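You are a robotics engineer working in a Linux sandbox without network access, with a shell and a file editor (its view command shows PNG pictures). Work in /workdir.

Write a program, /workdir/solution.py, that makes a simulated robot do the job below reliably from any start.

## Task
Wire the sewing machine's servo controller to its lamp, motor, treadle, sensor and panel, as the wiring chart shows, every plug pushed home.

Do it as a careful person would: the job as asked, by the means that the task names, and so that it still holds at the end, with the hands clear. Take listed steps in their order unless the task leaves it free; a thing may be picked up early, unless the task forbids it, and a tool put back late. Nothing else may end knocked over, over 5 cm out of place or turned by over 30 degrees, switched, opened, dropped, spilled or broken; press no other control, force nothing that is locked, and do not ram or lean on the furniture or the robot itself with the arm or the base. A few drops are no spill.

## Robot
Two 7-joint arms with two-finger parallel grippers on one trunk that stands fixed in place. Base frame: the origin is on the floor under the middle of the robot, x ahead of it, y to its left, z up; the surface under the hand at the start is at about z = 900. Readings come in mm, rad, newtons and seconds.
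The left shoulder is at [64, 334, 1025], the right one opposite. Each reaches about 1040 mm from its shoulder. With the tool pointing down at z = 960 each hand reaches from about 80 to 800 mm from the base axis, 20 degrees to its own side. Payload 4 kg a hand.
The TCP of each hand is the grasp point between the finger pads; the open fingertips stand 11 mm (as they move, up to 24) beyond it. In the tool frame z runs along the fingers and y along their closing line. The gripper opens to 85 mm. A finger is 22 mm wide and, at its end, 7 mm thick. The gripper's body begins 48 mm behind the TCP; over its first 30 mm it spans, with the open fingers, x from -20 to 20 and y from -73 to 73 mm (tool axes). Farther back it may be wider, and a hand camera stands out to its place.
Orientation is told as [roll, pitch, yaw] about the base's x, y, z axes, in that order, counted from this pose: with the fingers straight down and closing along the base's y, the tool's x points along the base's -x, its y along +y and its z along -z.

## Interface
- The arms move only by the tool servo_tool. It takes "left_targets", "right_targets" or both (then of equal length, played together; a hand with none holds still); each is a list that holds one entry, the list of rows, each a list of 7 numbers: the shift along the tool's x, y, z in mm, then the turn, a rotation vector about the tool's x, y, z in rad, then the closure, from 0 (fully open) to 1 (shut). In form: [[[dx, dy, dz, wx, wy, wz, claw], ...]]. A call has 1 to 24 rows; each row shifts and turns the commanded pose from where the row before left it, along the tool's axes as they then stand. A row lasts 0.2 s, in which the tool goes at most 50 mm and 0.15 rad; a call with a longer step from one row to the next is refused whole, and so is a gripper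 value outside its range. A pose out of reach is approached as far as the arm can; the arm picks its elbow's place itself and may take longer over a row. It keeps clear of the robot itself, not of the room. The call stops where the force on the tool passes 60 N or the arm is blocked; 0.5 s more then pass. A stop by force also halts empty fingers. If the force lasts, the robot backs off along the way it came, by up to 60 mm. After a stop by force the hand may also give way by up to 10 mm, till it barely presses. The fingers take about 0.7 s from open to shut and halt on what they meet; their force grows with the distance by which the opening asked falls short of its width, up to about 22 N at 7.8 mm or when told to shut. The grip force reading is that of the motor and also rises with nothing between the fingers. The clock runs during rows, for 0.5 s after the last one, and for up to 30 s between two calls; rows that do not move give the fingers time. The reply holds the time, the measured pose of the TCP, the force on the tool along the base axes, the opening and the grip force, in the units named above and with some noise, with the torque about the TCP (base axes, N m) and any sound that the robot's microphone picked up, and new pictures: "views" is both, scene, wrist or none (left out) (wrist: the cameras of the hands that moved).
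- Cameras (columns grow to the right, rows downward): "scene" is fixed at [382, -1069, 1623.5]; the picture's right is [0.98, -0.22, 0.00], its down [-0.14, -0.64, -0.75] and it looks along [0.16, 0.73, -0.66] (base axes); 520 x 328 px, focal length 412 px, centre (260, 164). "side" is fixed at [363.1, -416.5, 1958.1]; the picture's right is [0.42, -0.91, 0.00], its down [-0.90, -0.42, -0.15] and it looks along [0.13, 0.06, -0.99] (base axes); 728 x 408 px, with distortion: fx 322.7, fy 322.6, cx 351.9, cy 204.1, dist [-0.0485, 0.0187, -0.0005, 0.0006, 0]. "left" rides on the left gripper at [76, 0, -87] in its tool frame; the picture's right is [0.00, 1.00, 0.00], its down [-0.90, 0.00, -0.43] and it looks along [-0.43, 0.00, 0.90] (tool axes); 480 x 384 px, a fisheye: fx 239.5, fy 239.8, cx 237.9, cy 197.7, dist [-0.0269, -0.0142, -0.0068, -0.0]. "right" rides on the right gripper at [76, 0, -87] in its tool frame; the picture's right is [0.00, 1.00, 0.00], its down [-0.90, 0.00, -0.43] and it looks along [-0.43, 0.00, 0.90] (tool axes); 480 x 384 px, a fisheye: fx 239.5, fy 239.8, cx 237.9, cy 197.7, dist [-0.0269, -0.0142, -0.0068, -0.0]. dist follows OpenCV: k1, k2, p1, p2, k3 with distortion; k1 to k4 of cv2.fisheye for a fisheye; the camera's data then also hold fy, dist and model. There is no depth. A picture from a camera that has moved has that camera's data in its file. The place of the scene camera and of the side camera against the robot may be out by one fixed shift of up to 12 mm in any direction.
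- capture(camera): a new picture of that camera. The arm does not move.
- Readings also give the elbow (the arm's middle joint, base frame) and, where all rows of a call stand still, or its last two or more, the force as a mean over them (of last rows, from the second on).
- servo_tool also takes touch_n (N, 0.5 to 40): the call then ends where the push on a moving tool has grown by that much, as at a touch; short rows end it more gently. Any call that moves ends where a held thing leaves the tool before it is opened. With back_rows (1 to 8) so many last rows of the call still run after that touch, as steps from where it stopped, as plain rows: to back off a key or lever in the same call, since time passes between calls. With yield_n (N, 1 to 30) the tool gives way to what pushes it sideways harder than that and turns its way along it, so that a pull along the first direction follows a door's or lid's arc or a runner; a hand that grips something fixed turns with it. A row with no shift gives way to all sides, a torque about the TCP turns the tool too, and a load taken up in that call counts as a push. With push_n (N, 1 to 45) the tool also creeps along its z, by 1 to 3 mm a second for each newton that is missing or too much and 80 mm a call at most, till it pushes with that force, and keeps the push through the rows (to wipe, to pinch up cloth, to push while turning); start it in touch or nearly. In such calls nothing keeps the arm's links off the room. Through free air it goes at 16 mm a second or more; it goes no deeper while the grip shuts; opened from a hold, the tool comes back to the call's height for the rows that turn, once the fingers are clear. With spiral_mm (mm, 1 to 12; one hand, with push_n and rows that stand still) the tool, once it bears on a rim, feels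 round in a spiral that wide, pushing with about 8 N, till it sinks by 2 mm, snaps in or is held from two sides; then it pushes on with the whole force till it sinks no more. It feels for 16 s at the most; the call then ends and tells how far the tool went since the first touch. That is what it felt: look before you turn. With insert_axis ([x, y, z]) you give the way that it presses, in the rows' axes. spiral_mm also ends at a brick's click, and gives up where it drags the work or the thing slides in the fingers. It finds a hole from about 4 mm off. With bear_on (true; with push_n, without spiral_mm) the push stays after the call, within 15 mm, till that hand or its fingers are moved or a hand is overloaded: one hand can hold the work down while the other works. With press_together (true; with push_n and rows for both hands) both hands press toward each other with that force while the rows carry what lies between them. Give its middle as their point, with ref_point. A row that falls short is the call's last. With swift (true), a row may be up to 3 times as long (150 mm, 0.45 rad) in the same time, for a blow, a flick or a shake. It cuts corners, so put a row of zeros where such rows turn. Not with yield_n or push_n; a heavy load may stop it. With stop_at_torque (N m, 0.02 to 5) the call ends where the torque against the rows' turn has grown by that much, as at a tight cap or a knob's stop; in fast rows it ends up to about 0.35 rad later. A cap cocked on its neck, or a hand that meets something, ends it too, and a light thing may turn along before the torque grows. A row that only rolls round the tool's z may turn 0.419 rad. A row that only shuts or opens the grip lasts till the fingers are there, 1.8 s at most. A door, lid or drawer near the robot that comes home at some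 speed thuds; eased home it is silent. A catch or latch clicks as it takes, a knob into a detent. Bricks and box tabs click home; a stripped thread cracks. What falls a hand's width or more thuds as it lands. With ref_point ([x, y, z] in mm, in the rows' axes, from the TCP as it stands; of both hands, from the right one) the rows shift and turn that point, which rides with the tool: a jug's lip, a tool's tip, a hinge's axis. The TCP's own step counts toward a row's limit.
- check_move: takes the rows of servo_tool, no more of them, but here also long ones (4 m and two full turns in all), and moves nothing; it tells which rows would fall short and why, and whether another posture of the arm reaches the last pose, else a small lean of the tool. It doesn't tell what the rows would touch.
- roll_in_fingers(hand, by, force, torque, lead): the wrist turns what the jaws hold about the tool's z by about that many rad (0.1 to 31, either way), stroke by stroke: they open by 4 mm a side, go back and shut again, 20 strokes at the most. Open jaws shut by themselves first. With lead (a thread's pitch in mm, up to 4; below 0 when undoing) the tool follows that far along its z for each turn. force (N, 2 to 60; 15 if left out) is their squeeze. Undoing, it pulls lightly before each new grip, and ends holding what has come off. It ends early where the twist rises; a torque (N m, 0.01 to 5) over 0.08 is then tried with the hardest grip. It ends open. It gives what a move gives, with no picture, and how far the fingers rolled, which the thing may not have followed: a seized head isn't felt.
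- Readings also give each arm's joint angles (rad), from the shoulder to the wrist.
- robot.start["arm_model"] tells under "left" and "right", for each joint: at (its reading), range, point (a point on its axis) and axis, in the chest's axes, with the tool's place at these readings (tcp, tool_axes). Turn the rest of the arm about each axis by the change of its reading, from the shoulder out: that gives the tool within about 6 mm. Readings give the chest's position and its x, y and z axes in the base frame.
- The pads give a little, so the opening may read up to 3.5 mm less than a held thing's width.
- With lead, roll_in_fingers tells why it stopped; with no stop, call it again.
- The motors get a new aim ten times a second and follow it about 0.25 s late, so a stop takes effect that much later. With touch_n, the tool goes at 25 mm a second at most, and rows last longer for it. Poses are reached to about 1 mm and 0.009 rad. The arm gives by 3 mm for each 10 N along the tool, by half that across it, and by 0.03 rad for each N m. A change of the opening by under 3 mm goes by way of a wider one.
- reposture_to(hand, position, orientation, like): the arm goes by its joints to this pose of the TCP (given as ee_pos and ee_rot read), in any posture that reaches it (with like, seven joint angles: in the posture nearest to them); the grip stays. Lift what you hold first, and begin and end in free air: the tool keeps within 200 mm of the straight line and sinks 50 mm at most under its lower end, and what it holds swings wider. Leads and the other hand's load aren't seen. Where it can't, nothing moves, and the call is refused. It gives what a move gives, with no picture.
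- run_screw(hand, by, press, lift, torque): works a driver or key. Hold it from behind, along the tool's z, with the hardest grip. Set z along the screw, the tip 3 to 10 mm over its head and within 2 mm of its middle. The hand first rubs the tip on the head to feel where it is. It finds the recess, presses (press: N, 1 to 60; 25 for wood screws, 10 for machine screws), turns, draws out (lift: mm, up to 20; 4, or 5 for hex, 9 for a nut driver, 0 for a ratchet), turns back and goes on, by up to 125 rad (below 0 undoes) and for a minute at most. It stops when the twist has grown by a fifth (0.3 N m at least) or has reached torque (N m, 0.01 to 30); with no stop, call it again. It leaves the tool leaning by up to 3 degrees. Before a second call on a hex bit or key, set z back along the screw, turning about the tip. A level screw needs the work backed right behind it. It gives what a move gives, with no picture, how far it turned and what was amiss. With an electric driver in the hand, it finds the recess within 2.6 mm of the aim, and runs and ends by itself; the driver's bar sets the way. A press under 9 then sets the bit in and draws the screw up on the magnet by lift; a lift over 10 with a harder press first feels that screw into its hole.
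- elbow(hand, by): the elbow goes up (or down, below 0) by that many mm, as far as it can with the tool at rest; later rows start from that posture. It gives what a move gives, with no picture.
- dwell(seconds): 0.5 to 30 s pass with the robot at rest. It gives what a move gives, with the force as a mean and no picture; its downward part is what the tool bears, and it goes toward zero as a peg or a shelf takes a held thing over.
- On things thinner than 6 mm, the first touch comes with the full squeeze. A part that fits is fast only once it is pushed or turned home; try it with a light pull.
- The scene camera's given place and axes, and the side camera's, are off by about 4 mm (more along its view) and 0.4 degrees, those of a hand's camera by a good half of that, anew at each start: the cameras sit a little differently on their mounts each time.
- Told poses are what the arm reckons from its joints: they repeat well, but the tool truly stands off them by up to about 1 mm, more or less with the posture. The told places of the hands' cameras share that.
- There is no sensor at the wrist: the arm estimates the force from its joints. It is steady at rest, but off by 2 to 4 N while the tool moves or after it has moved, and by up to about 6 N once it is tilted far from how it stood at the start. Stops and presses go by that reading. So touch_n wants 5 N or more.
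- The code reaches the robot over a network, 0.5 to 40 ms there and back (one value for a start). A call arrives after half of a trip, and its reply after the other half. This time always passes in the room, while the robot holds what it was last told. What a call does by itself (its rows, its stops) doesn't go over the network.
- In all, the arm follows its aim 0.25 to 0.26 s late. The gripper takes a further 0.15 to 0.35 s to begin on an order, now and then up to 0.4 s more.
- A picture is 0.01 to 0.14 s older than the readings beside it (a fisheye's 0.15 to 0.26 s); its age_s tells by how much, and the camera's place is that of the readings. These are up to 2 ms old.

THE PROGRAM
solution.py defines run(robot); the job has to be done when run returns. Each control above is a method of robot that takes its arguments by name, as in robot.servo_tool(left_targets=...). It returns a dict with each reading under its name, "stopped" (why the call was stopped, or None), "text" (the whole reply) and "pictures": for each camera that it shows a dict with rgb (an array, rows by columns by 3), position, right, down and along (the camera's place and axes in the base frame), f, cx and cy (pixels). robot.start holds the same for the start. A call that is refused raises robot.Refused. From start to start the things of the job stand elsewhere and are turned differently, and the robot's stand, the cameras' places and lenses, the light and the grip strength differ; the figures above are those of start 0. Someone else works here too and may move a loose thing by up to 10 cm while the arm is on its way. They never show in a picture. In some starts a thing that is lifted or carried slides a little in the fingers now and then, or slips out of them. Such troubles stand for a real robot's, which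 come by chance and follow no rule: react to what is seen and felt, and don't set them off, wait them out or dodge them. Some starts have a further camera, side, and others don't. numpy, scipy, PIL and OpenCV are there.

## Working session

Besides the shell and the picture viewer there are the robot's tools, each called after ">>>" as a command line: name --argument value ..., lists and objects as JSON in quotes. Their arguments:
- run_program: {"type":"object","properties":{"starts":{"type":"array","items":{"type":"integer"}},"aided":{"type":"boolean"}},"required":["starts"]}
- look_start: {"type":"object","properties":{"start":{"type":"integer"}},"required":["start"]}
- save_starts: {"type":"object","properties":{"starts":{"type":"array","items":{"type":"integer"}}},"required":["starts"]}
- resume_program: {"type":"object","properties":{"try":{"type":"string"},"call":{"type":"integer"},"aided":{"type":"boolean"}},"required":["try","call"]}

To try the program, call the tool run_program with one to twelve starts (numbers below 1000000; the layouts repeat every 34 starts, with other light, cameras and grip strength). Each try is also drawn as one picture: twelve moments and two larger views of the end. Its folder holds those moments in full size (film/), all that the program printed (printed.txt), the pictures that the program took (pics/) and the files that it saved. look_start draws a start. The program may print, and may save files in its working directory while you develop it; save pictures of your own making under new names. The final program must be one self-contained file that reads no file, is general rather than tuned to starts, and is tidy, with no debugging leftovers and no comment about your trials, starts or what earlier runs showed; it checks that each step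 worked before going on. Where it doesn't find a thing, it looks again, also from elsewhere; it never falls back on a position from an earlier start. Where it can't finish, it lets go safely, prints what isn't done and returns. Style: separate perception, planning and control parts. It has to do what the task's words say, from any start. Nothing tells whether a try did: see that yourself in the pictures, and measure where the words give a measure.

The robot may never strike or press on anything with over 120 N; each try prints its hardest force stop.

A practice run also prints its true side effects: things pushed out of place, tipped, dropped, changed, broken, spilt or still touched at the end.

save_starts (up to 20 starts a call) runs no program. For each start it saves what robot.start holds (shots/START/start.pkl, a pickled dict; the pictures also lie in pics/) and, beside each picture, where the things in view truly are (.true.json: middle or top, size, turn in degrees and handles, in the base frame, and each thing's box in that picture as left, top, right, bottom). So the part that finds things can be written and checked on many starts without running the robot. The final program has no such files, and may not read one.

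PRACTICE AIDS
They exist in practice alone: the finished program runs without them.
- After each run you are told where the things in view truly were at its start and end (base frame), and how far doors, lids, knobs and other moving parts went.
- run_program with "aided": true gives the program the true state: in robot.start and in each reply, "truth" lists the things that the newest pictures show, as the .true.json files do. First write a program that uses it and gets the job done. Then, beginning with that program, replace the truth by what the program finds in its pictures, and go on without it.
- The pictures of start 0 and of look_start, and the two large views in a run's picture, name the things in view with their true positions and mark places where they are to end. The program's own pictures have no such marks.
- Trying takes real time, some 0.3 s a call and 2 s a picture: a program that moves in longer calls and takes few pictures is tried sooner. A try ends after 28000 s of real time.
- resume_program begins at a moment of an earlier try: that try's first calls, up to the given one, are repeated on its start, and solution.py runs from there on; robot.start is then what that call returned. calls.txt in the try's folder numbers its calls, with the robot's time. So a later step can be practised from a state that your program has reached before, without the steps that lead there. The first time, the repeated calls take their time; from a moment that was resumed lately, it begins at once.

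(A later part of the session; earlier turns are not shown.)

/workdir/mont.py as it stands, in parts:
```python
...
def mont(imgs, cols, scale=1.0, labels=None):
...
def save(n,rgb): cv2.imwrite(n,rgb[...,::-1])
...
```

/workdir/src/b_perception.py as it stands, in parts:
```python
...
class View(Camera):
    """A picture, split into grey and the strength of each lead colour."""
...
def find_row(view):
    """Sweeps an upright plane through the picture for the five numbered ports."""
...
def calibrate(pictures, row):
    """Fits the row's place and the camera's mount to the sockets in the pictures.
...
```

```bash
cd /workdir; ls; ls src dev runs; cat src/a_head.py; cat src/b_perception.py
```

```text
dev
mont.py
pics
runs
shots
solution.py
src
start0
truth.py
v
dev:
base.py
base2.py
cam.py
kin.py
lib.py
sock.py
t_ba.py
t_col.py
t_ik.py
t_plug.py

runs:
003_start0
004_start0
005_start0
006_start0
007_start0
007_start20
007_start21
007_start4
008_start0
008_start20
008_start21
008_start4
009_start0
009_start20

src:
a_head.py
b_perception.py
"""Wires the servo controller to its lamp, motor, treadle, sensor and panel.

The right hand does the work, guided by its own camera. Lengths are in mm,
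angles in rad and forces in N; positions are in the robot's base frame.
"""
import itertools
import math
from dataclasses import dataclass
import pickle, time  #DBG

import cv2
import numpy as np
from scipy import ndimage
from scipy.optimize import least_squares
from scipy.spatial.transform import Rotation

UP = np.array([0.0, 0.0, 1.0])
TABLE_Z = 900.0


@dataclass(frozen=True)
class Connector:
    """The metal tip of a plug, which is also the shape of its socket."""
    width: float
    height: float
    length: float
    is_round: bool = False


@dataclass(frozen=True)
class Socket:
    name: str
    left: float             # along the row of fronts, from port 3
    connector: Connector
    on_black: bool = False


BARREL = Connector(5.5, 5.5, 10.0, True)
JACK = Connector(3.5, 3.5, 14.0, True)
WIDE = Connector(14.0, 4.5, 9.0)
FLAT = Connector(12.0, 4.5, 9.0)
SQUARE = Connector(11.7, 8.0, 13.0)

# The chart's lines join these, from the top down.
PORTS = [Socket("port 1", 90, BARREL), Socket("port 2", 45, WIDE), Socket("port 3", 0, SQUARE),
         Socket("port 4", -45, JACK), Socket("port 5", -90, FLAT)]
DEVICES = [Socket("lamp", 300, BARREL), Socket("motor", 190, WIDE, True),
           Socket("treadle", -175, SQUARE), Socket("sensor", -255, JACK, True),
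           Socket("panel", -340, FLAT)]
SOCKETS = PORTS + DEVICES
SOCKET_HEIGHT = 47.3

# Hue and the hue's tolerance, in degrees.
COLOURS = {"red": (2.5, 10.5), "orange": (23.7, 10.5), "yellow": (46.7, 11.5),
           "green": (134.0, 30.0), "blue": (-137.0, 25.0)}

# A plug's own axes: toward its tip, to its left, up. The origin is the middle of its body.
BODY = np.array([15.0, 9.5, 8.0])
BODY_ROUNDING = 1.5
SLEEVE_ENDS = np.array([-15.0, -29.0])
SLEEVE_RADII = np.array([4.8, 2.9])


def unit(v):
    return v / (np.linalg.norm(v, axis=-1, keepdims=True) + 1e-12)


def turn(vector):
    return Rotation.from_rotvec(vector).as_matrix()


def turn_between(a, b):
    """The rotation vector, in base axes, that takes the axes a to the axes b."""
    return Rotation.from_matrix(b @ a.T).as_rotvec()


def heading_axes(heading):
    return turn(UP * heading)


def plane_grid(origin, across, down, columns, rows):
    return (np.asarray(origin, float) + np.asarray(columns)[None, :, None] * np.asarray(across)
            + np.asarray(rows)[:, None, None] * np.asarray(down))


# ======================================================================================
# Perception
# ======================================================================================

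class Camera:
    """The hand's fisheye at one place. mount is its shift and turn against the told place."""

    def __init__(self, picture, mount):
        u, _, vt = np.linalg.svd(np.array([picture["right"], picture["down"], picture["along"]]))
        told = u @ vt
        self.origin = np.asarray(picture["position"], float) + mount[:3] @ told
        self.axes = turn(mount[3:]).T @ told
        self.focal = np.array([picture["f"], picture.get("fy", picture["f"])])
        self.centre = np.array([picture["cx"], picture["cy"]])
        self.dist = np.asarray(picture["dist"], float)

    def project(self, points):
        q = (points - self.origin) @ self.axes.T
        radius = np.hypot(q[..., 0], q[..., 1]) + 1e-9
        angle = np.arctan2(radius, q[..., 2])
        bent = angle * np.polyval([*self.dist[3::-1], 1.0], angle ** 2)
        bent = np.where(angle < 1.3, bent, 10.0)
        return q[..., :2] * (bent / radius)[..., None] * self.focal + self.centre


def pixels_at(image, uv, outside=0.0, how=cv2.INTER_LINEAR):
    """Samples an image at an array of pixel positions of any shape."""
    flat = np.asarray(uv, np.float32).reshape(-1, 2)
    padded = np.resize(flat, (len(flat) // 512 + 1, 512, 2))
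    values = cv2.remap(image, padded, None, how, borderValue=outside)
    return values.ravel()[:len(flat)].reshape(uv.shape[:-1])


class View(Camera):
    """A picture, split into grey and the strength of each lead colour."""

    def __init__(self, picture, mount):
        super().__init__(picture, mount)
        self.picture = picture
        rgb = np.asarray(picture["rgb"], np.float32)
        high, low = rgb.max(-1), rgb.min(-1)
        neutral = rgb[(high > 55) & (high < 215) & (high - low < 0.3 * high)]
        if len(neutral) > 100:
            rgb = rgb / np.median(neutral / neutral.mean(-1, keepdims=True), axis=0)
        self.grey = rgb.mean(-1)
        a = rgb[..., 0] - 0.5 * (rgb[..., 1] + rgb[..., 2])
        b = 0.866 * (rgb[..., 1] - rgb[..., 2])
        chroma, hue = np.hypot(a, b), np.degrees(np.arctan2(b, a))
        vivid = np.clip((chroma / (rgb.max(-1) + 15.0) - 0.17) / 0.16, 0, 1)
        self.strength, self.mask = {}, {}
        for colour, (middle, tolerance) in COLOURS.items():
            off = np.abs((hue - middle + 180.0) % 360.0 - 180.0)
            near = np.clip((1.25 - off / tolerance) * 2.0, 0, 1)
            along = chroma * np.cos(np.radians(off))
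            self.strength[colour] = (along * np.maximum(near, 1 - vivid)).astype(np.float32)
            self.mask[colour] = (vivid * near).astype(np.float32)
        self.coloured = vivid.astype(np.float32)

    def sample(self, image, points, outside=0.0, how=cv2.INTER_LINEAR):
        return pixels_at(image, self.project(points), outside, how)


# ---------------------------------------------------------------- sockets and calibration

@dataclass
class Row:
    """The plane of the fronts. Its origin is port 3; its axes point inward, left and up."""
    origin: np.ndarray
    yaw: float = 0.0

    @property
    def axes(self):
        return heading_axes(self.yaw)

    @property
    def table_z(self):
        return self.origin[2] - SOCKET_HEIGHT

    def point(self, before, left, above=0.0):
        return self.origin + self.axes @ np.array([-before, left, above], float)

    def mouth(self, socket):
        return self.point(0.0, socket.left)

    def place_of(self, points):
        """(before, left, above) of points; the inverse of point()."""
        return (points - self.origin) @ self.axes * np.array([-1.0, 1.0, 1.0])


def hole_distance(connector, u, v):
    if connector.is_round:
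        return np.hypot(u, v) - connector.width / 2
    return np.maximum(np.abs(u) - connector.width / 2, np.abs(v) - connector.height / 2)


def best_match(image, template):
    """The best normalised correlation and its (column, row), finer than a pixel."""
    grain = np.random.default_rng(0).normal(0, 0.003 * image.mean() + 1e-4, image.shape)
    score = cv2.matchTemplate((image + grain).astype(np.float32), template.astype(np.float32),
                              cv2.TM_CCOEFF_NORMED)
    i, j = np.unravel_index(score.argmax(), score.shape)
    if not (0 < i < score.shape[0] - 1 and 0 < j < score.shape[1] - 1):
        return 0.0, np.array([j, i], float)
    peak = [0.5 * (a - c) / min(a - 2 * b + c, -1e-9)
            for a, b, c in (score[i, j - 1:j + 2], score[i - 1:i + 2, j])]
    return float(score[i, j]), np.array([j, i]) + peak


def find_row(view):
    """Sweeps an upright plane through the picture for the five numbered ports."""
    step = 1.5
    u = np.arange(-108, 108.1, step)[None, :]
    v = np.arange(28, -14.1, -step)[:, None]
    template = np.ones((v.size, u.size))
    for port in PORTS:
        template -= np.clip(0.8 - hole_distance(port.connector, u + port.left, v) / step, 0, 1)
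        digit = np.maximum(np.abs(u + port.left) - 3, np.abs(v - 19) - 5)
        template -= 0.5 * np.clip(0.5 - digit / step, 0, 1)
    template = cv2.GaussianBlur(template, (0, 0), 1.0)
    ys = view.origin[1] + np.arange(400, -400, -step)
    zs = TABLE_Z + SOCKET_HEIGHT + np.arange(43, -30, -step)
    best, origin = 0.0, None
    for x in view.origin[0] + np.arange(100, 520, 4.0):
        image = view.sample(view.grey, plane_grid([x, 0, 0], [0, 1, 0], UP, ys, zs))
        image = cv2.GaussianBlur(image, (0, 0), 0.7)
        image = (image + 8) / (cv2.GaussianBlur(image, (0, 0), 6) + 8)
        score, (j, i) = best_match(image, template)
        if score > best:
            best, origin = score, np.array([x, ys[0] - j * step - 108, zs[0] - i * step - 28])
    return Row(origin) if best > 0.75 else None


def find_socket(view, row, socket, reach, half_size=(12.0, 8.5)):
    """Where the socket's mouth shows in the row's plane, or None."""
    step = 0.25
    mouth = row.mouth(socket)
    blur = 0.75 * np.linalg.norm(mouth - view.origin) / view.focal[0]
    u, v = (np.arange(-h, h + 0.01, step) for h in half_size)
    distance = hole_distance(socket.connector, u[None, :], v[:, None])
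    hole = np.clip(0.5 - (distance - 0.4) / step, 0, 1)
    rim = np.clip(0.5 - (distance - 1.2) / step, 0, 1) - hole
    template = rim - 0.15 * hole if socket.on_black else -hole - 0.25 * rim
    template = cv2.GaussianBlur(template, (0, 0), blur / step)
    columns, rows = (np.arange(-h - reach, h + reach + 0.01, step) for h in half_size)
    points = plane_grid(mouth, -row.axes[:, 1], -UP, columns, rows)
    score, at = best_match(view.sample(view.grey, points, how=cv2.INTER_CUBIC), template)
    find_socket.score = score  #DBG
    if score < (0.6 if socket.on_black else 0.88):
        return None
    shift = at * step - reach
    return mouth - shift[0] * row.axes[:, 1] - shift[1] * UP


def calibrate(pictures, row):
    """Fits the row's place and the camera's mount to the sockets in the pictures.

    Returns both, and the sockets that were seen.
    """
    def misses(x):
        trial = Row(x[6:9], x[9])
        out = [x[:6] / [1.5, 1.5, 4.0, 0.004, 0.004, 0.004],
               [(trial.table_z - TABLE_Z) / 0.7, trial.yaw / 0.05]]
        for picture, sockets, pixels in sightings:
            mouths = np.array([trial.mouth(s) for s in sockets])
            out.append((Camera(picture, x[:6]).project(mouths) - pixels).ravel() / 0.4)
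        return np.concatenate(out)

    mount = np.zeros(6)
    for reach in (9.0, 4.0, 3.0):
        sightings = []
        for picture in pictures:
            view = View(picture, mount)
            found = {}
            for socket in SOCKETS:
                sight = row.mouth(socket) - view.origin
                if np.linalg.norm(sight) < 330 and unit(sight) @ row.axes[:, 0] > 0.55:
                    mouth = find_socket(view, row, socket, reach)
                    if mouth is not None:
                        found[socket] = view.project(mouth)
            if found:
                sightings.append((picture, list(found), np.array(list(found.values()))))
        fit = least_squares(misses, np.r_[mount, row.origin, row.yaw], loss="soft_l1",
                            x_scale=[1, 1, 1, 0.005, 0.005, 0.005, 1, 1, 1, 0.005])
        mount, row = fit.x[:6], Row(fit.x[6:9], fit.x[9])
    print("calib", mount[:3], np.degrees(mount[3:]), row, "rms", 0.4 * np.sqrt(np.mean(fit.fun[8:] ** 2)), [len(s[1]) for s in sightings])  #DBG
    return row, mount, {socket for _, sockets, _ in sightings for socket in sockets}


def read_chart(view, row):
    """The colours of the chart's five lines from the top down, or None."""
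    points = plane_grid(row.point(-230, 0), -row.axes[:, 1], UP,
                        np.arange(-220, 280, 2.0), np.arange(380, 10, -2.0))
    lines = {}
    for colour in COLOURS:
        mask = (view.sample(view.mask[colour], points) > 0.4).astype(np.uint8)
        mask = cv2.dilate(mask, np.ones((1, 9), np.uint8))
        _, _, boxes, middles = cv2.connectedComponentsWithStats(mask)
        bars = [(box[2], *middle) for box, middle in zip(boxes[1:], middles[1:])
                if box[2] > 40 and box[2] > 3 * box[3]]
        if not bars:
            return None
        lines[colour] = max(bars)[1:]
    order = sorted(lines, key=lambda colour: lines[colour][1])
    sideways, gaps = np.diff([lines[colour] for colour in order], axis=0).T
    return order if gaps.min() > 0.6 * gaps.max() and np.abs(sideways).max() < 25 else None


# ---------------------------------------------------------------- plugs

@dataclass
class Plug:
    colour: str
    centre: np.ndarray
    axes: np.ndarray
    support: float = 0.0    # the share of its outline that the picture confirms

    @property
    def heading(self):
        return math.atan2(self.axes[1, 0], self.axes[0, 0])

    @property
    def on_edge(self):
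        return abs(self.axes[2, 1]) > abs(self.axes[2, 2])

    @property
    def half_width(self):
        return BODY[2] if self.on_edge else BODY[1]

    def point(self, along):
        return self.centre + along * self.axes[:, 0]

    def moved(self, change):
        """Shifted by change[:3] and turned by change[3:], both along its own axes."""
        return Plug(self.colour, self.centre + self.axes @ change[:3], self.axes @ turn(change[3:]))


def lying_plug(colour, xy, heading, table_z, on_edge=False):
    axes = heading_axes(heading) @ turn([math.pi / 2 * on_edge, 0, 0])
    return Plug(colour, np.array([xy[0], xy[1], table_z + BODY[1 if on_edge else 2]]), axes)


CORNERS = np.array(list(itertools.product((-1, 1), repeat=3))) * (BODY - BODY_ROUNDING)


def outline(view, plug):
    """Points of the plug's outline in its own axes, their outward normals, and which are sleeve."""
    eye = (view.origin - plug.centre) @ plug.axes
    forward = unit(-eye)
    side = unit(np.cross(forward, np.eye(3)[np.abs(forward).argmin()]))

    def flat(points):
        rays = points - eye
        seen = np.stack([rays @ side, rays @ np.cross(forward, side)], -1)
        return (seen / (rays @ forward)[:, None] * np.linalg.norm(eye)).astype(np.float32)

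    hull = CORNERS[cv2.convexHull(flat(CORNERS), returnPoints=False)[:, 0]]
    points, normals = [], []
    for a, b in zip(hull, np.roll(hull, -1, axis=0)):
        normal = unit(np.cross(a - eye, b - eye))
        normal *= np.sign(normal @ a)
        count = max(1, round(np.linalg.norm(np.diff(flat(np.array([a, b])), axis=0)) / 1.2))
        shares = (np.arange(count)[:, None] + 0.5) / count
        points.append(a + shares * (b - a) + BODY_ROUNDING * normal)
        normals.append(np.tile(normal, (count, 1)))
    points, normals = np.concatenate(points), np.concatenate(normals)

    tail = np.linspace(SLEEVE_ENDS[0], SLEEVE_ENDS[1] - 10, 25)[:, None] * [1.0, 0, 0]
    radii = np.interp(-tail[:, 0], -SLEEVE_ENDS, SLEEVE_RADII)
    gaps = np.linalg.norm(flat(points)[:, None] - flat(tail)[None], axis=-1) - radii
    free = gaps.min(axis=1) > 1.5
    points, normals = points[free], normals[free]

    normal = unit(np.cross(eye, [1.0, 0, 0]))
    sleeve_normals = np.repeat([normal, -normal], 13, axis=0)
    sleeve = np.tile(tail[:13], (2, 1)) + np.tile(radii[:13], 2)[:, None] * sleeve_normals
    shown = np.array([cv2.pointPolygonTest(flat(hull), (float(u), float(v)), True)
                      for u, v in flat(sleeve)]) < -BODY_ROUNDING - 1.5
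    return (np.concatenate([points, sleeve[shown]]), np.concatenate([normals, sleeve_normals[shown]]),
            np.arange(len(points) + shown.sum()) >= len(points))


def outline_contrast(view, plug):
    """How much more of the plug's colour lies just inside its outline than just outside."""
    points, normals, is_sleeve = outline(view, plug)
    inside, outside = (view.sample(view.mask[plug.colour],
                                   plug.centre + (points + d * normals) @ plug.axes.T)
                       for d in (-2.0, 3.0))
    return np.average(inside - outside, weights=1.0 + 1.5 * is_sleeve)


def edge_offsets(view, colour, pixels, normals, reach):
    """How far out along each normal the colour ends, in pixels; nan where it doesn't."""
    steps = np.arange(-reach - 2.0, reach + 2.01, 0.5)
    lines = pixels[:, None] + steps[None, :, None] * normals[:, None]
    profile = pixels_at(view.strength[colour], lines)
    fall = ndimage.gaussian_filter1d(-profile, 1.2, axis=1, order=1, mode="nearest")
    k = (fall * (1 - 0.4 * np.abs(steps) / reach))[:, 4:-4].argmax(axis=1) + 4
    i = np.arange(len(pixels))
    a, b, c = fall[i, k - 1], fall[i, k], fall[i, k + 1]
    offsets = steps[k] + np.clip(0.25 * (a - c) / np.minimum(a - 2 * b + c, -1e-6), -0.5, 0.5)
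    inside = pixels_at(view.mask[colour], lines[i, k - 4])
    is_edge = (inside > 0.6) & (profile[i, k + 4] < 0.55 * profile[i, k - 4])
    return np.where(is_edge, offsets, np.nan)


def fit_plug(views, guess, spread, reaches=(5.0, 3.0, 2.0, 2.0)):
    """Moves the plug's model onto its outline in the views.

    spread is how far the guess may be off, along and about the plug's own axes.
    """
    spread = np.asarray(spread, float)
    change = np.zeros(6)
    plug = guess
    for reach in reaches:
        rows, offsets = [], []
        for view in views:
            points, normals, _ = outline(view, plug)

            def seen(pose, local):
                return view.project(pose.centre + local @ pose.axes.T)

            pixels = seen(plug, points)
            outward = unit(seen(plug, points + 0.5 * normals) - pixels)
            offsets.append(edge_offsets(view, plug.colour, pixels, outward, reach))
            rows.append(np.stack([((seen(guess.moved(change + d), points) - pixels) * outward).sum(-1)
                                  for d in np.eye(6) * 1e-3], -1) * 1e3)
        rows, offsets = np.concatenate(rows), np.concatenate(offsets)
        found = np.isfinite(offsets)
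        if found.sum() < 8:
            return Plug(guess.colour, guess.centre, guess.axes)
        rows, left, step = rows[found], offsets[found], np.zeros(6)
        for _ in range(4):
            weights = 1 / (1 + ((left - rows @ step) / (0.25 * reach)) ** 2) ** 2 / 0.7 ** 2
            step = np.linalg.solve(rows.T * weights @ rows + np.diag(spread ** -2.0),
                                   rows.T * weights @ left - change / spread ** 2)
        change += step
        plug = guess.moved(change)
    plug.support = float(np.sum(np.abs(left - rows @ step) < 0.8) / len(offsets))
    plug.res = left - rows @ step  #DBG
    return plug


def fit_lying_plug(views, guess, shift=5.0):
    spread = ([shift, 0.3, shift, 0.01, 0.3, 0.01] if guess.on_edge
              else [shift, shift, 0.3, 0.01, 0.01, 0.3])
    return fit_plug(views, guess, spread)


def disc_mean(image, radius):
    disc = cv2.getStructuringElement(cv2.MORPH_ELLIPSE, (2 * radius + 1,) * 2).astype(np.float32)
    return cv2.filter2D(image, -1, disc / disc.sum(), borderType=cv2.BORDER_CONSTANT)


def find_lying_plugs(view, row, colours):
    """The plugs of these colours that lie on the table in this view."""
    step = 2.0
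    points = plane_grid(row.point(0, 0, BODY[2] - SOCKET_HEIGHT), row.axes[:, 1], -row.axes[:, 0],
                        np.arange(-600, 450, step), np.arange(-10, 400, step))
    pixels = view.project(points)
    in_range = np.linalg.norm(points - view.origin, axis=-1) < 480
    in_range &= row.place_of(points)[..., 0] > 8
    plugs = []
    for colour in colours:
        mask = pixels_at(view.mask[colour], pixels)
        fill = cv2.GaussianBlur(disc_mean(mask, 5), (0, 0), 1.5)
        peaks = ((fill == ndimage.maximum_filter(fill, 11)) & (fill > 0.45) & in_range
                 & (disc_mean(mask, 18) < 0.55))
        for centre in points[peaks]:
            trials = [lying_plug(colour, centre, heading, row.table_z)
                      for heading in np.radians(np.arange(0, 360, 20))]
            trials.sort(key=lambda plug: -outline_contrast(view, plug))
            fits = [fit_lying_plug([view], trial) for trial in trials[:4]]
            plug = max(fits, key=lambda fit: fit.support + outline_contrast(view, fit))
            if plug.support > 0.45:
                plugs.append(plug)
    return plugs
```

```bash
cd /workdir; cat dev/base2.py; cat dev/lib.py; cat dev/t_plug.py; cat mont.py truth.py; cat solution.py; cat dev/kin.py
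```

```text
import math, pickle, time
import numpy as np, cv2
from scipy.spatial.transform import Rotation as Rot

R0 = np.diag([-1.0, 1.0, -1.0])

def rot_of(rpy):
    return Rot.from_euler('xyz', rpy).as_matrix() @ R0

def tool_rot(yaw, lean, roll=0.0):
    return Rot.from_euler('z', yaw).as_matrix() @ Rot.from_euler('x', roll).as_matrix() @ Rot.from_euler('y', -lean).as_matrix() @ R0

class Arm:
    def __init__(s, robot, side):
        s.robot = robot; s.side = side; s.claw = 0.0
        s.update(robot.start)
        s.cp, s.cR = s.p.copy(), s.R.copy()
    def update(s, r):
        s.last = r
        s.p = np.array(r[s.side + '_ee_pos'], float); s.R = rot_of(r[s.side + '_ee_rot'])
        s.F = np.array(r[s.side + '_force'], float)
        s.w = r[s.side + '_gripper_width']
    def rows_to(s, p0, R0_, p, R, claw, step=40.0, turn=0.14):
        rv = Rot.from_matrix(R0_.T @ R).as_rotvec()
        n = max(1, int(math.ceil(max(np.linalg.norm(p - p0) / step, np.linalg.norm(rv) / turn))))
        rows = []; Rk = R0_
        for k in range(n):
            rows.append([*(Rk.T @ ((p - p0) / n)), *(rv / n), claw])
            Rk = Rk @ Rot.from_rotvec(rv / n).as_matrix()
        return [[float(v) for v in r] for r in rows]
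    def send(s, rows, **kw):
        r = s.robot.servo_tool(**{s.side + '_targets': [rows]}, **kw)
        s.update(r); return r
    def go(s, p, R=None, claw=None, step=40.0, hold=0, **kw):
        if claw is not None: s.claw = claw
        p = np.array(p, float); R = s.cR if R is None else R
        rows = s.rows_to(s.p, s.R, p, R, s.claw, step) + [[0,0,0,0,0,0,s.claw]]*hold
        s.cp, s.cR = p, R
        for i in range(0, len(rows), 24):
            r = s.send(rows[i:i + 24], **kw)
            if r['stopped']: break
        return r
    def look(s):
        return s.robot.capture(camera=s.side)['pictures'][s.side]
import sys
sys.path.insert(0,'/workdir')
from mont import *
from truth import *
import glob
exec(''.join(open(f).read() for f in sorted(glob.glob('/workdir/src/[a-c]*.py'))))
np.set_printoptions(precision=2,suppress=True,linewidth=200)
def draw_plug(V,plugs,scale=6,half=45):
    c=V.project(plugs[0].centre).round().astype(int)
    M=np.array([[-scale,0,scale*(c[0]+half)],[0,-scale,scale*(c[1]+half)]],float)
    im=cv2.warpAffine(V.picture['rgb'],M,(2*half*scale,)*2,flags=cv2.INTER_CUBIC)
    for p,col in zip(plugs,[(255,255,255),(255,0,255),(0,255,255)]):
        P,_,_=outline(V,p)
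        for u in V.project(p.centre+P@p.axes.T): cv2.circle(im,tuple((M@np.r_[u,1]).round().astype(int).tolist()),1,col,-1)
    return im
from lib import *
for run,n in (('009_start0',0),('009_start20',20),('008_start4',4),('008_start21',21)):
    S=pickle.load(open(f'runs/{run}/survey.pkl','rb'))
    t=time.time(); row=find_row(View(S[0][1],np.zeros(6)))
    row,mount,seen=calibrate([s[1] for s in S],row); print(len(seen),time.time()-t)
    T=[t for t in truth(n) if 'plug' in t['name']]
    for s in S:
        V=View(s[1],mount)
        if s[0]=='chart': print(read_chart(V,row))
        if s[0] not in ('first','a','b','i'): continue
        t0=time.time(); P=find_lying_plugs(V,row,COLOURS); o=[]
        for p in P:
            t=min(T,key=lambda t:np.linalg.norm(t['centre']-p.centre)); h=np.radians(t['yaw']+90)
            c=np.array(t['centre'])+(58-t['size'][2])/2*np.array([np.cos(h),np.sin(h),0])
            o.append('%s(%.1f,%.1f,%.0f|%.2f)'%(p.colour[0],*(p.centre-c)[:2],np.degrees(p.heading-h),p.support))
        print(s[0],'%.1fs'%(time.time()-t0),' '.join(o))
import sys, pickle, numpy as np, cv2
def mont(imgs, cols, scale=1.0, labels=None):
    imgs=[cv2.resize(i,None,fx=scale,fy=scale,interpolation=cv2.INTER_CUBIC if scale>1 else cv2.INTER_AREA) for i in imgs]
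    h=max(i.shape[0] for i in imgs); w=max(i.shape[1] for i in imgs)
    rows=(len(imgs)+cols-1)//cols
    M=np.zeros((rows*h,cols*w,3),np.uint8)
    for k,i in enumerate(imgs):
        r,c=divmod(k,cols); M[r*h:r*h+i.shape[0],c*w:c*w+i.shape[1]]=i
        if labels: cv2.putText(M,str(labels[k]),(c*w+4,r*h+18),cv2.FONT_HERSHEY_SIMPLEX,0.6,(255,0,255),2)
    return M
def save(n,rgb): cv2.imwrite(n,rgb[...,::-1])
def start(n): return pickle.load(open(f'/workdir/shots/{n}/start.pkl','rb'))
import json,glob
def truth(n):
    T={}
    for f in glob.glob(f'/workdir/shots/{n}/pics/*.true.json'):
        for t in json.load(open(f))['things']:
            T[(t['name'],tuple(t['centre']))]=t
    return list(T.values())
import math, pickle, time
import numpy as np, cv2
from scipy.spatial.transform import Rotation as Rot

R0 = np.diag([-1.0, 1.0, -1.0])

def rot_of(rpy):
    return Rot.from_euler('xyz', rpy).as_matrix() @ R0

def tool_rot(yaw, lean, roll=0.0):
    return Rot.from_euler('z', yaw).as_matrix() @ Rot.from_euler('x', roll).as_matrix() @ Rot.from_euler('y', -lean).as_matrix() @ R0

class Arm:
    def __init__(s, robot, side):
        s.robot = robot; s.side = side; s.claw = 0.0
        s.update(robot.start)
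        s.cp, s.cR = s.p.copy(), s.R.copy()
    def update(s, r):
        s.last = r
        s.p = np.array(r[s.side + '_ee_pos'], float); s.R = rot_of(r[s.side + '_ee_rot'])
        s.F = np.array(r[s.side + '_force'], float)
        s.w = r[s.side + '_gripper_width']
    def rows_to(s, p0, R0_, p, R, claw, step=40.0, turn=0.14):
        rv = Rot.from_matrix(R0_.T @ R).as_rotvec()
        n = max(1, int(math.ceil(max(np.linalg.norm(p - p0) / step, np.linalg.norm(rv) / turn))))
        rows = []; Rk = R0_
        for k in range(n):
            rows.append([*(Rk.T @ ((p - p0) / n)), *(rv / n), claw])
            Rk = Rk @ Rot.from_rotvec(rv / n).as_matrix()
        return [[float(v) for v in r] for r in rows]
    def send(s, rows, **kw):
        r = s.robot.servo_tool(**{s.side + '_targets': [rows]}, **kw)
        s.update(r); return r
    def go(s, p, R=None, claw=None, step=40.0, hold=0, **kw):
        if claw is not None: s.claw = claw
        p = np.array(p, float); R = s.cR if R is None else R
        rows = s.rows_to(s.p, s.R, p, R, s.claw, step) + [[0,0,0,0,0,0,s.claw]]*hold
        s.cp, s.cR = p, R
        for i in range(0, len(rows), 24):
            r = s.send(rows[i:i + 24], **kw)
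            if r['stopped']: break
        return r
    def look(s):
        return s.robot.capture(camera=s.side)['pictures'][s.side]

def run(robot):
    np.set_printoptions(precision=2, suppress=True)
    a = Arm(robot, 'right'); l = Arm(robot, 'left')
    out = []
    l.go([360, 330, 1230], tool_rot(0.5, 0))
    def rep(name):
        print(name, a.last['clock'], a.p - a.cp, Rot.from_matrix(a.R @ a.cR.T).as_rotvec() * 57.3, np.array(a.last['right_joint angles']), a.last['right_elbow'], a.last['stopped'], a.F)
    def shot(name):
        r = robot.capture(camera='right')
        out.append((name, r['pictures']['right'], a.p.copy(), a.R.copy(), r.get('truth')))
        rep(name)
    rad = math.radians
    like = [-1.73, 0.3, -2.11, 1.69, 0.4 - math.pi, -1.29, -3.55 + math.pi]
    try:
        r = robot.reposture_to(hand='right', position=[420, -320, 1180], orientation=[0, -rad(20), 0], like=like)
        a.update(r); rep('direct')
    except robot.Refused as e:
        print('refused', e)
        a.go([450, -320, 1180], tool_rot(0, rad(65)), hold=2); shot('chart')
        try:
            r = robot.reposture_to(hand='right', position=[450, -320, 1180], orientation=[0, -rad(65), 0], like=[-2.2, 0.5, -2.6, 2.3, 1.0 - math.pi, -0.4, -1.0])
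            a.update(r); rep('flip')
        except robot.Refused as e:
            print('refused', e); return
    a.go([420, -320, 1150], tool_rot(0, rad(20)), hold=2); shot('first')
    X, Y = ROW[int(round(robot.start['left_ee_pos'][1]))]
    for name, d, u, z, yaw, lean in [('a', 170, 0, 1100, 0, 20), ('b', 170, 220, 1100, 0, 20), ('c', 70, 260, 1000, 0, 20), ('d', 70, 170, 1000, 0, 20),
            ('d2', 80, 200, 1000, -35, 20), ('e', 70, 60, 1000, 0, 20), ('f', 70, -40, 1000, 0, 20), ('f2', 80, -100, 1000, 35, 20), ('f3', 90, -40, 1020, 0, 40),
            ('f4', 70, -40, 1030, 0, 0), ('g', 70, -200, 1000, 0, 20), ('h', 70, -300, 1000, 0, 20), ('i', 170, -220, 1100, 0, 20),
            ('j', 200, -300, 1000, 40, 20), ('k', 200, 330, 1000, -40, 20)]:
        a.go([X - d, Y + u, z], tool_rot(rad(yaw), rad(lean)), hold=2); shot(name)
    pickle.dump(out, open('survey.pkl', 'wb'))
ROW = {-52: (645, -369), -36: (560, -335), -8: (550, -270), -16: (660, -285)}
import numpy as np
from scipy.spatial.transform import Rotation as Rot
from scipy.optimize import least_squares
class Kin:
    def __init__(s, start, side):
        m = start['arm_model'][side]
        s.q0 = np.array(m['at']); s.pt = np.array(m['point']) + start['chest position']; s.ax = np.array(m['axis']); s.lim = np.array(m['range'])
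        s.tcp = np.array(m['tcp']) + start['chest position']; s.R = np.array(m['tool_axes']).T
    def fk(s, q):
        R = np.eye(3); t = np.zeros(3); pts = []; axs = []
        for i in range(7):
            pts.append(R @ s.pt[i] + t); axs.append(R @ s.ax[i])
            Ri = Rot.from_rotvec(s.ax[i] * (q[i] - s.q0[i])).as_matrix()
            t = t + R @ (s.pt[i] - Ri @ s.pt[i]); R = R @ Ri
        return R @ s.tcp + t, R @ s.R, np.array(pts), np.array(axs)
    def swing(s, pts):
        S, E, W = pts[1], pts[3], pts[5]
        n = (W - S) / np.linalg.norm(W - S); up = np.array([0, 0, 1.]) - n * n[2]; up /= np.linalg.norm(up)
        return np.arctan2((E - S) @ np.cross(n, up), (E - S) @ up)
    def ik(s, p, R, sw, q):
        def f(q):
            a, b, pts, _ = s.fk(q)
            return np.r_[a - p, 300 * Rot.from_matrix(b @ R.T).as_rotvec(), 100 * (s.swing(pts) - sw)]
        r = least_squares(f, q); return r.x, r.cost
```

View /workdir/start0/pics/000_scene.png

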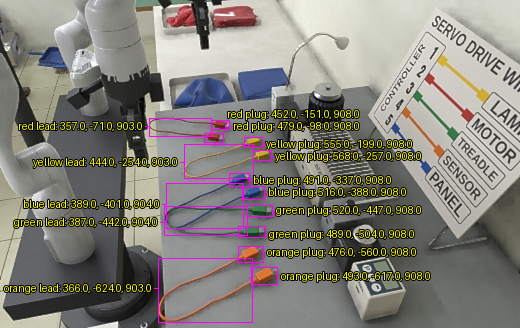

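```bash
cd /workdir; ls v | head -80; ls runs/004_start0 runs/006_start0; cat runs/006_start0/printed.txt | cut -c1-260 | tail -40; cat runs/004_start0/calls.txt | cut -c1-160 | head -30
```

```text
a.png
b.png
scene0.png
scene1.png
scene2.png
side0.png
side1.png
side2.png
runs/004_start0:
calls.txt
film
film.png
pics
printed.txt
solution.py
survey.pkl

runs/006_start0:
calls.txt
film
film.png
pics
printed.txt
solution.py
survey.pkl
pre [-13.82   0.    -0.03] F [1.74 0.12 0.15] [0.004, -0.349, -0.002] None
pre [-13.92   0.     0.07] F [1.54 0.31 0.72] [0.004, -0.349, -0.002] None
pre [-13.82   0.    -0.03] F [ 1.25 -0.76 -0.05] [-0.005, -0.347, 0.002] None
pre [-14.02   0.    -0.03] F [ 1.12 -0.31 -0.49] [0.002, -0.357, -0.002] None
-10 [-10.12   0.2   -0.03] F [1.05 0.92 1.26] [0.003, -0.349, -0.002] None
-8 [-8.92 -0.1   0.47] F [-1.67  0.85  1.72] [0.0, -0.346, 0.002] None
-6 [-7.52  0.    1.07] F [-3.82  0.18  2.08] [0.0, -0.346, 0.001] None
-4 [-6.32 -0.2   1.27] F [-5.54 -0.08  2.41] [0.0, -0.346, 0.001] None
-2 [-5.32 -0.2   1.27] F [-8.95 -0.67  3.17] [0.0, -0.342, 0.0] None
0 [-4.32 -0.1   1.57] F [-10.49   0.96   3.68] [0.0, -0.34, 0.001] None
2 [-1.12 -0.2   1.47] F [-7.17 -1.08  2.04] [0.0, -0.342, 0.0] None
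     >> heard: snap
4 [-0.52 -0.1   1.67] F [-10.13  -1.08   2.97] [0.0, -0.339, 0.0] None
6 [-0.42 -0.1   1.77] F [-14.05  -2.68   4.69] [0.0, -0.335, -0.002] None
8 [-0.32 -0.1   1.87] F [-18.74  -2.52   7.55] [0.0, -0.331, 0.0] None
10 [-0.02  0.    1.87] F [-22.53  -2.28   8.44] [0.0, -0.326, -0.002] None
5 [-0.32 -0.1   1.57] F [-12.49   0.57   4.89] [0.0, -0.335, 0.0] None
2 [-0.42  0.    1.47] F [-5.61 -0.22  1.81] [0.0, -0.342, 0.0] None
0 [-0.62 -0.1   1.37] F [-1.13  1.5   0.98] [0.0, -0.347, 0.0] None
-1 [-0.62 -0.1   1.27] F [-0.01  1.35  1.46] [0.0, -0.347, 0.0] None
-2 [-0.72  0.    1.27] F [4.23 0.91 1.26] [0.0, -0.351, 0.0] None
-3 [-0.82  0.    1.17] F [6.96 0.76 0.81] [-0.002, -0.353, 0.0] None
-4 [-0.92  0.    0.97] F [8.65 0.08 0.87] [-0.002, -0.356, 0.0] None
0 [-0.82 -0.1   1.17] F [0.91 1.17 3.98] [0.0, -0.349, 0.002] None
4 [-0.52 -0.1   1.37] F [-6.24  0.65  6.8 ] [0.0, -0.34, 0.0] None
8 [-0.22 -0.1   1.67] F [-15.52  -1.31   9.68] [0.0, -0.333, 0.0] None
1 [-0.52 -0.1   1.37] F [-1.88 -1.38  4.45] [0.0, -0.344, 0.0] None
[([555.0, -198.0, 908.0], -78.0, 90), ([628.0, -278.0, 947.0], -90.0, 91)]
open [-0.52 -0.2   1.37] F [ 1.47 -0.43 -0.4 ] [0.0, -0.344, 0.0] None
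[([555.0, -198.0, 908.0], -78.0, 90), ([628.0, -278.0, 947.0], -90.0, 91)]
[([555.0, -198.0, 908.0], -78.0, 90), ([628.0, -278.0, 947.0], -90.0, 91)]
[([555.0, -198.0, 908.0], -78.0, 90), ([628.0, -278.0, 947.0], -90.0, 91)]
[([555.0, -198.0, 908.0], -78.0, 90), ([628.0, -278.0, 947.0], -90.0, 91)]
['stopped', 'text', 'clock', 'left_ee_pos', 'left_ee_rot', 'left_force', 'left_mean force', 'left_wrist_torque', 'left_gripper_width', 'left_grip_force', 'left_joint angles', 'left_elbow', 'right_ee_pos', 'right_ee_rot', 'right_force', 'right_mean force', 'rig
1 2.3 s servo_tool
2 5.0 s servo_tool
3 6.3 s servo_tool
4 6.3 s capture
5 7.9 s servo_tool
6 7.9 s capture
7 9.8 s servo_tool
8 9.9 s capture
9 9.9 s capture
10 11.4 s servo_tool
11 11.5 s capture
12 13.0 s servo_tool
13 13.1 s capture
14 13.1 s capture
15 14.6 s servo_tool
16 15.8 s servo_tool
17 15.8 s capture
18 16.9 s servo_tool
19 18.1 s servo_tool
20 19.2 s servo_tool
21 19.2 s capture
22 20.4 s servo_tool
23 21.5 s servo_tool
24 22.6 s servo_tool
25 22.7 s capture
26 22.7 s capture
27 25.3 s servo_tool
28 25.4 s capture
29 26.7 s servo_tool
30 26.7 s capture
```

```bash
cd /workdir; cat runs/004_start0/solution.py | sed -n 44,120p; cat > dev/t_hand.py <<'EOF'
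from lib import *
S=pickle.load(open('runs/008_start0/survey.pkl','rb'))
row=find_row(View(S[0][1],np.zeros(6)))
row,mount,seen=calibrate([s[1] for s in S],row)
pickle.dump((row.origin,row.yaw,mount),open('dev/cal0.pkl','wb'))
S=pickle.load(open('runs/004_start0/survey.pkl','rb'))
for s in S: print(s[0], s[2], s[1]['rgb'].shape)
ims=[s[1]['rgb'][::-1,::-1] for s in S if s[0].endswith('ri')]
save('v/a.png',mont(ims[:9],3,1.0,[s[0] for s in S if s[0].endswith('ri')]))
EOF
cd dev && cd .. && PYTHONPATH=dev python3 dev/t_hand.py
```

```text
    def look(s):
        return s.robot.capture(camera=s.side)['pictures'][s.side]

def run(robot):
    np.set_printoptions(precision=2, suppress=True)
    a = Arm(robot, 'right'); l = Arm(robot, 'left')
    out = []
    l.go([400, 250, 1200])
    def rep(name):
        r = a.last
        print(name, 't', r['clock'], 'p', a.p, 'cp', a.cp, r['right_ee_rot'], 'F', a.F, 'T', r['right_wrist_torque'], 'w', a.w, r['right_grip_force'], r['stopped'])
        known = ('clock', 'left_', 'right_', 'chest', 'right joints')
        for ln in r['text'].split('\n'):
            if not ln.startswith(known): print('     >>', ln)
    def shot(name, cams=('right',)):
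        rep(name)
        for c in cams:
            r = robot.capture(camera=c); p = r['pictures'][c]
            out.append((name + c[:2], p, a.p.copy(), a.R.copy(), r.get('truth')))
            for t in r.get('truth') or []:
                if t['name'] == 'yellow plug' and c == 'right': print('        ', t['centre'], t['yaw'], t['tilt'], t['foot_top_z'])
    lean = math.radians(20)
    def tcp(G, R): return np.array(G, float) - 21 * R[:, 2]
    h = math.radians(12); d = np.array([math.cos(h), math.sin(h), 0])
    G = np.array([568, -257, 908.]) + 0.5 * d
    R = tool_rot(h, lean)
    a.go(tcp(G + [0, 0, 120], R), R, claw=0.45)
    a.go(tcp(G + [0, 0, 40], R), R, hold=2); shot('above')
    a.go(tcp(G, R), R, step=15, hold=2); shot('down')
    a.go(tcp(G, R), R, claw=1.0, hold=3); shot('shut', ('right', 'scene'))
    a.go(tcp(G + [0, 0, 37], R), R, step=15, hold=2); shot('up')
    S = np.array([646.5, -279.5, 945]); R = tool_rot(0, lean)
    home = S - [16.5, 0, 0]
    a.go(tcp(home - [25, 0, 0], R), R, step=20, hold=2); shot('stand', ('right', 'scene'))
    for k in (14, 11, 9, 7, 5, 3, 1, 0, -1, -2):
        a.go(tcp(home - [k, 0, 0], R), R, step=5, hold=2); rep('in%d' % k)
        if k in (11, 5, -2): shot('in%d' % k)
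        if a.F[0] < -20: break
    shot('end', ('scene', 'side'))
    a.go(a.cp, R, claw=0.65, hold=3); shot('open')
    a.go(a.cp + [-5, 0, 50], R, hold=2); shot('away', ('right', 'scene', 'side'))
    pickle.dump(out, open('survey.pkl', 'wb'))Traceback (most recent call last):
  File "/workdir/dev/t_hand.py", line 1, in <module>
    from lib import *
  File "/workdir/dev/lib.py", line 3, in <module>
    from mont import *
  File "/workdir/mont.py", line 1, in <module>
    import sys, pickle, numpy as np, cv2
ModuleNotFoundError: No module named 'cv2'
```

```bash
cd /workdir; which -a python python3; python -c "import cv2; print(cv2.__version__)"; PYTHONPATH=dev:$PYTHONPATH python dev/t_hand.py; echo $PYTHONPATH; nproc
```

```text
/bin/python
/bin/python3
4.12.0
calib [ 1.22 -0.17 -4.11] [-0.05  0.1  -0.11] Row(origin=array([ 643.99, -367.44,  946.87]), yaw=np.float64(-0.0006594096000255172)) rms 0.2531216967217804 [6, 7, 6, 7, 3, 2, 5, 1, 2, 1]
aboveri [ 561.6 -258.5  967.4] (384, 480, 3)
downri [ 561.6 -258.7  927.7] (384, 480, 3)
shutri [ 561.7 -258.7  927.9] (384, 480, 3)
shutsc [ 561.7 -258.7  927.9] (328, 520, 3)
upri [ 561.4 -258.9  965. ] (384, 480, 3)
standri [ 597.8 -280.4  964.6] (384, 480, 3)
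standsc [ 597.8 -280.4  964.6] (328, 520, 3)
in11ri [ 611.8 -279.7  964.1] (384, 480, 3)
in5ri [ 612.2 -279.6  964.6] (384, 480, 3)
endsc [ 612.5 -279.5  964.7] (328, 520, 3)
endsi [ 612.5 -279.5  964.7] (408, 728, 3)
openri [ 612.1 -279.5  964.9] (384, 480, 3)
awayri [ 618.2 -279.9 1014.2] (384, 480, 3)
awaysc [ 618.2 -279.9 1014.2] (328, 520, 3)
awaysi [ 618.2 -279.9 1014.2] (408, 728, 3)
2
```

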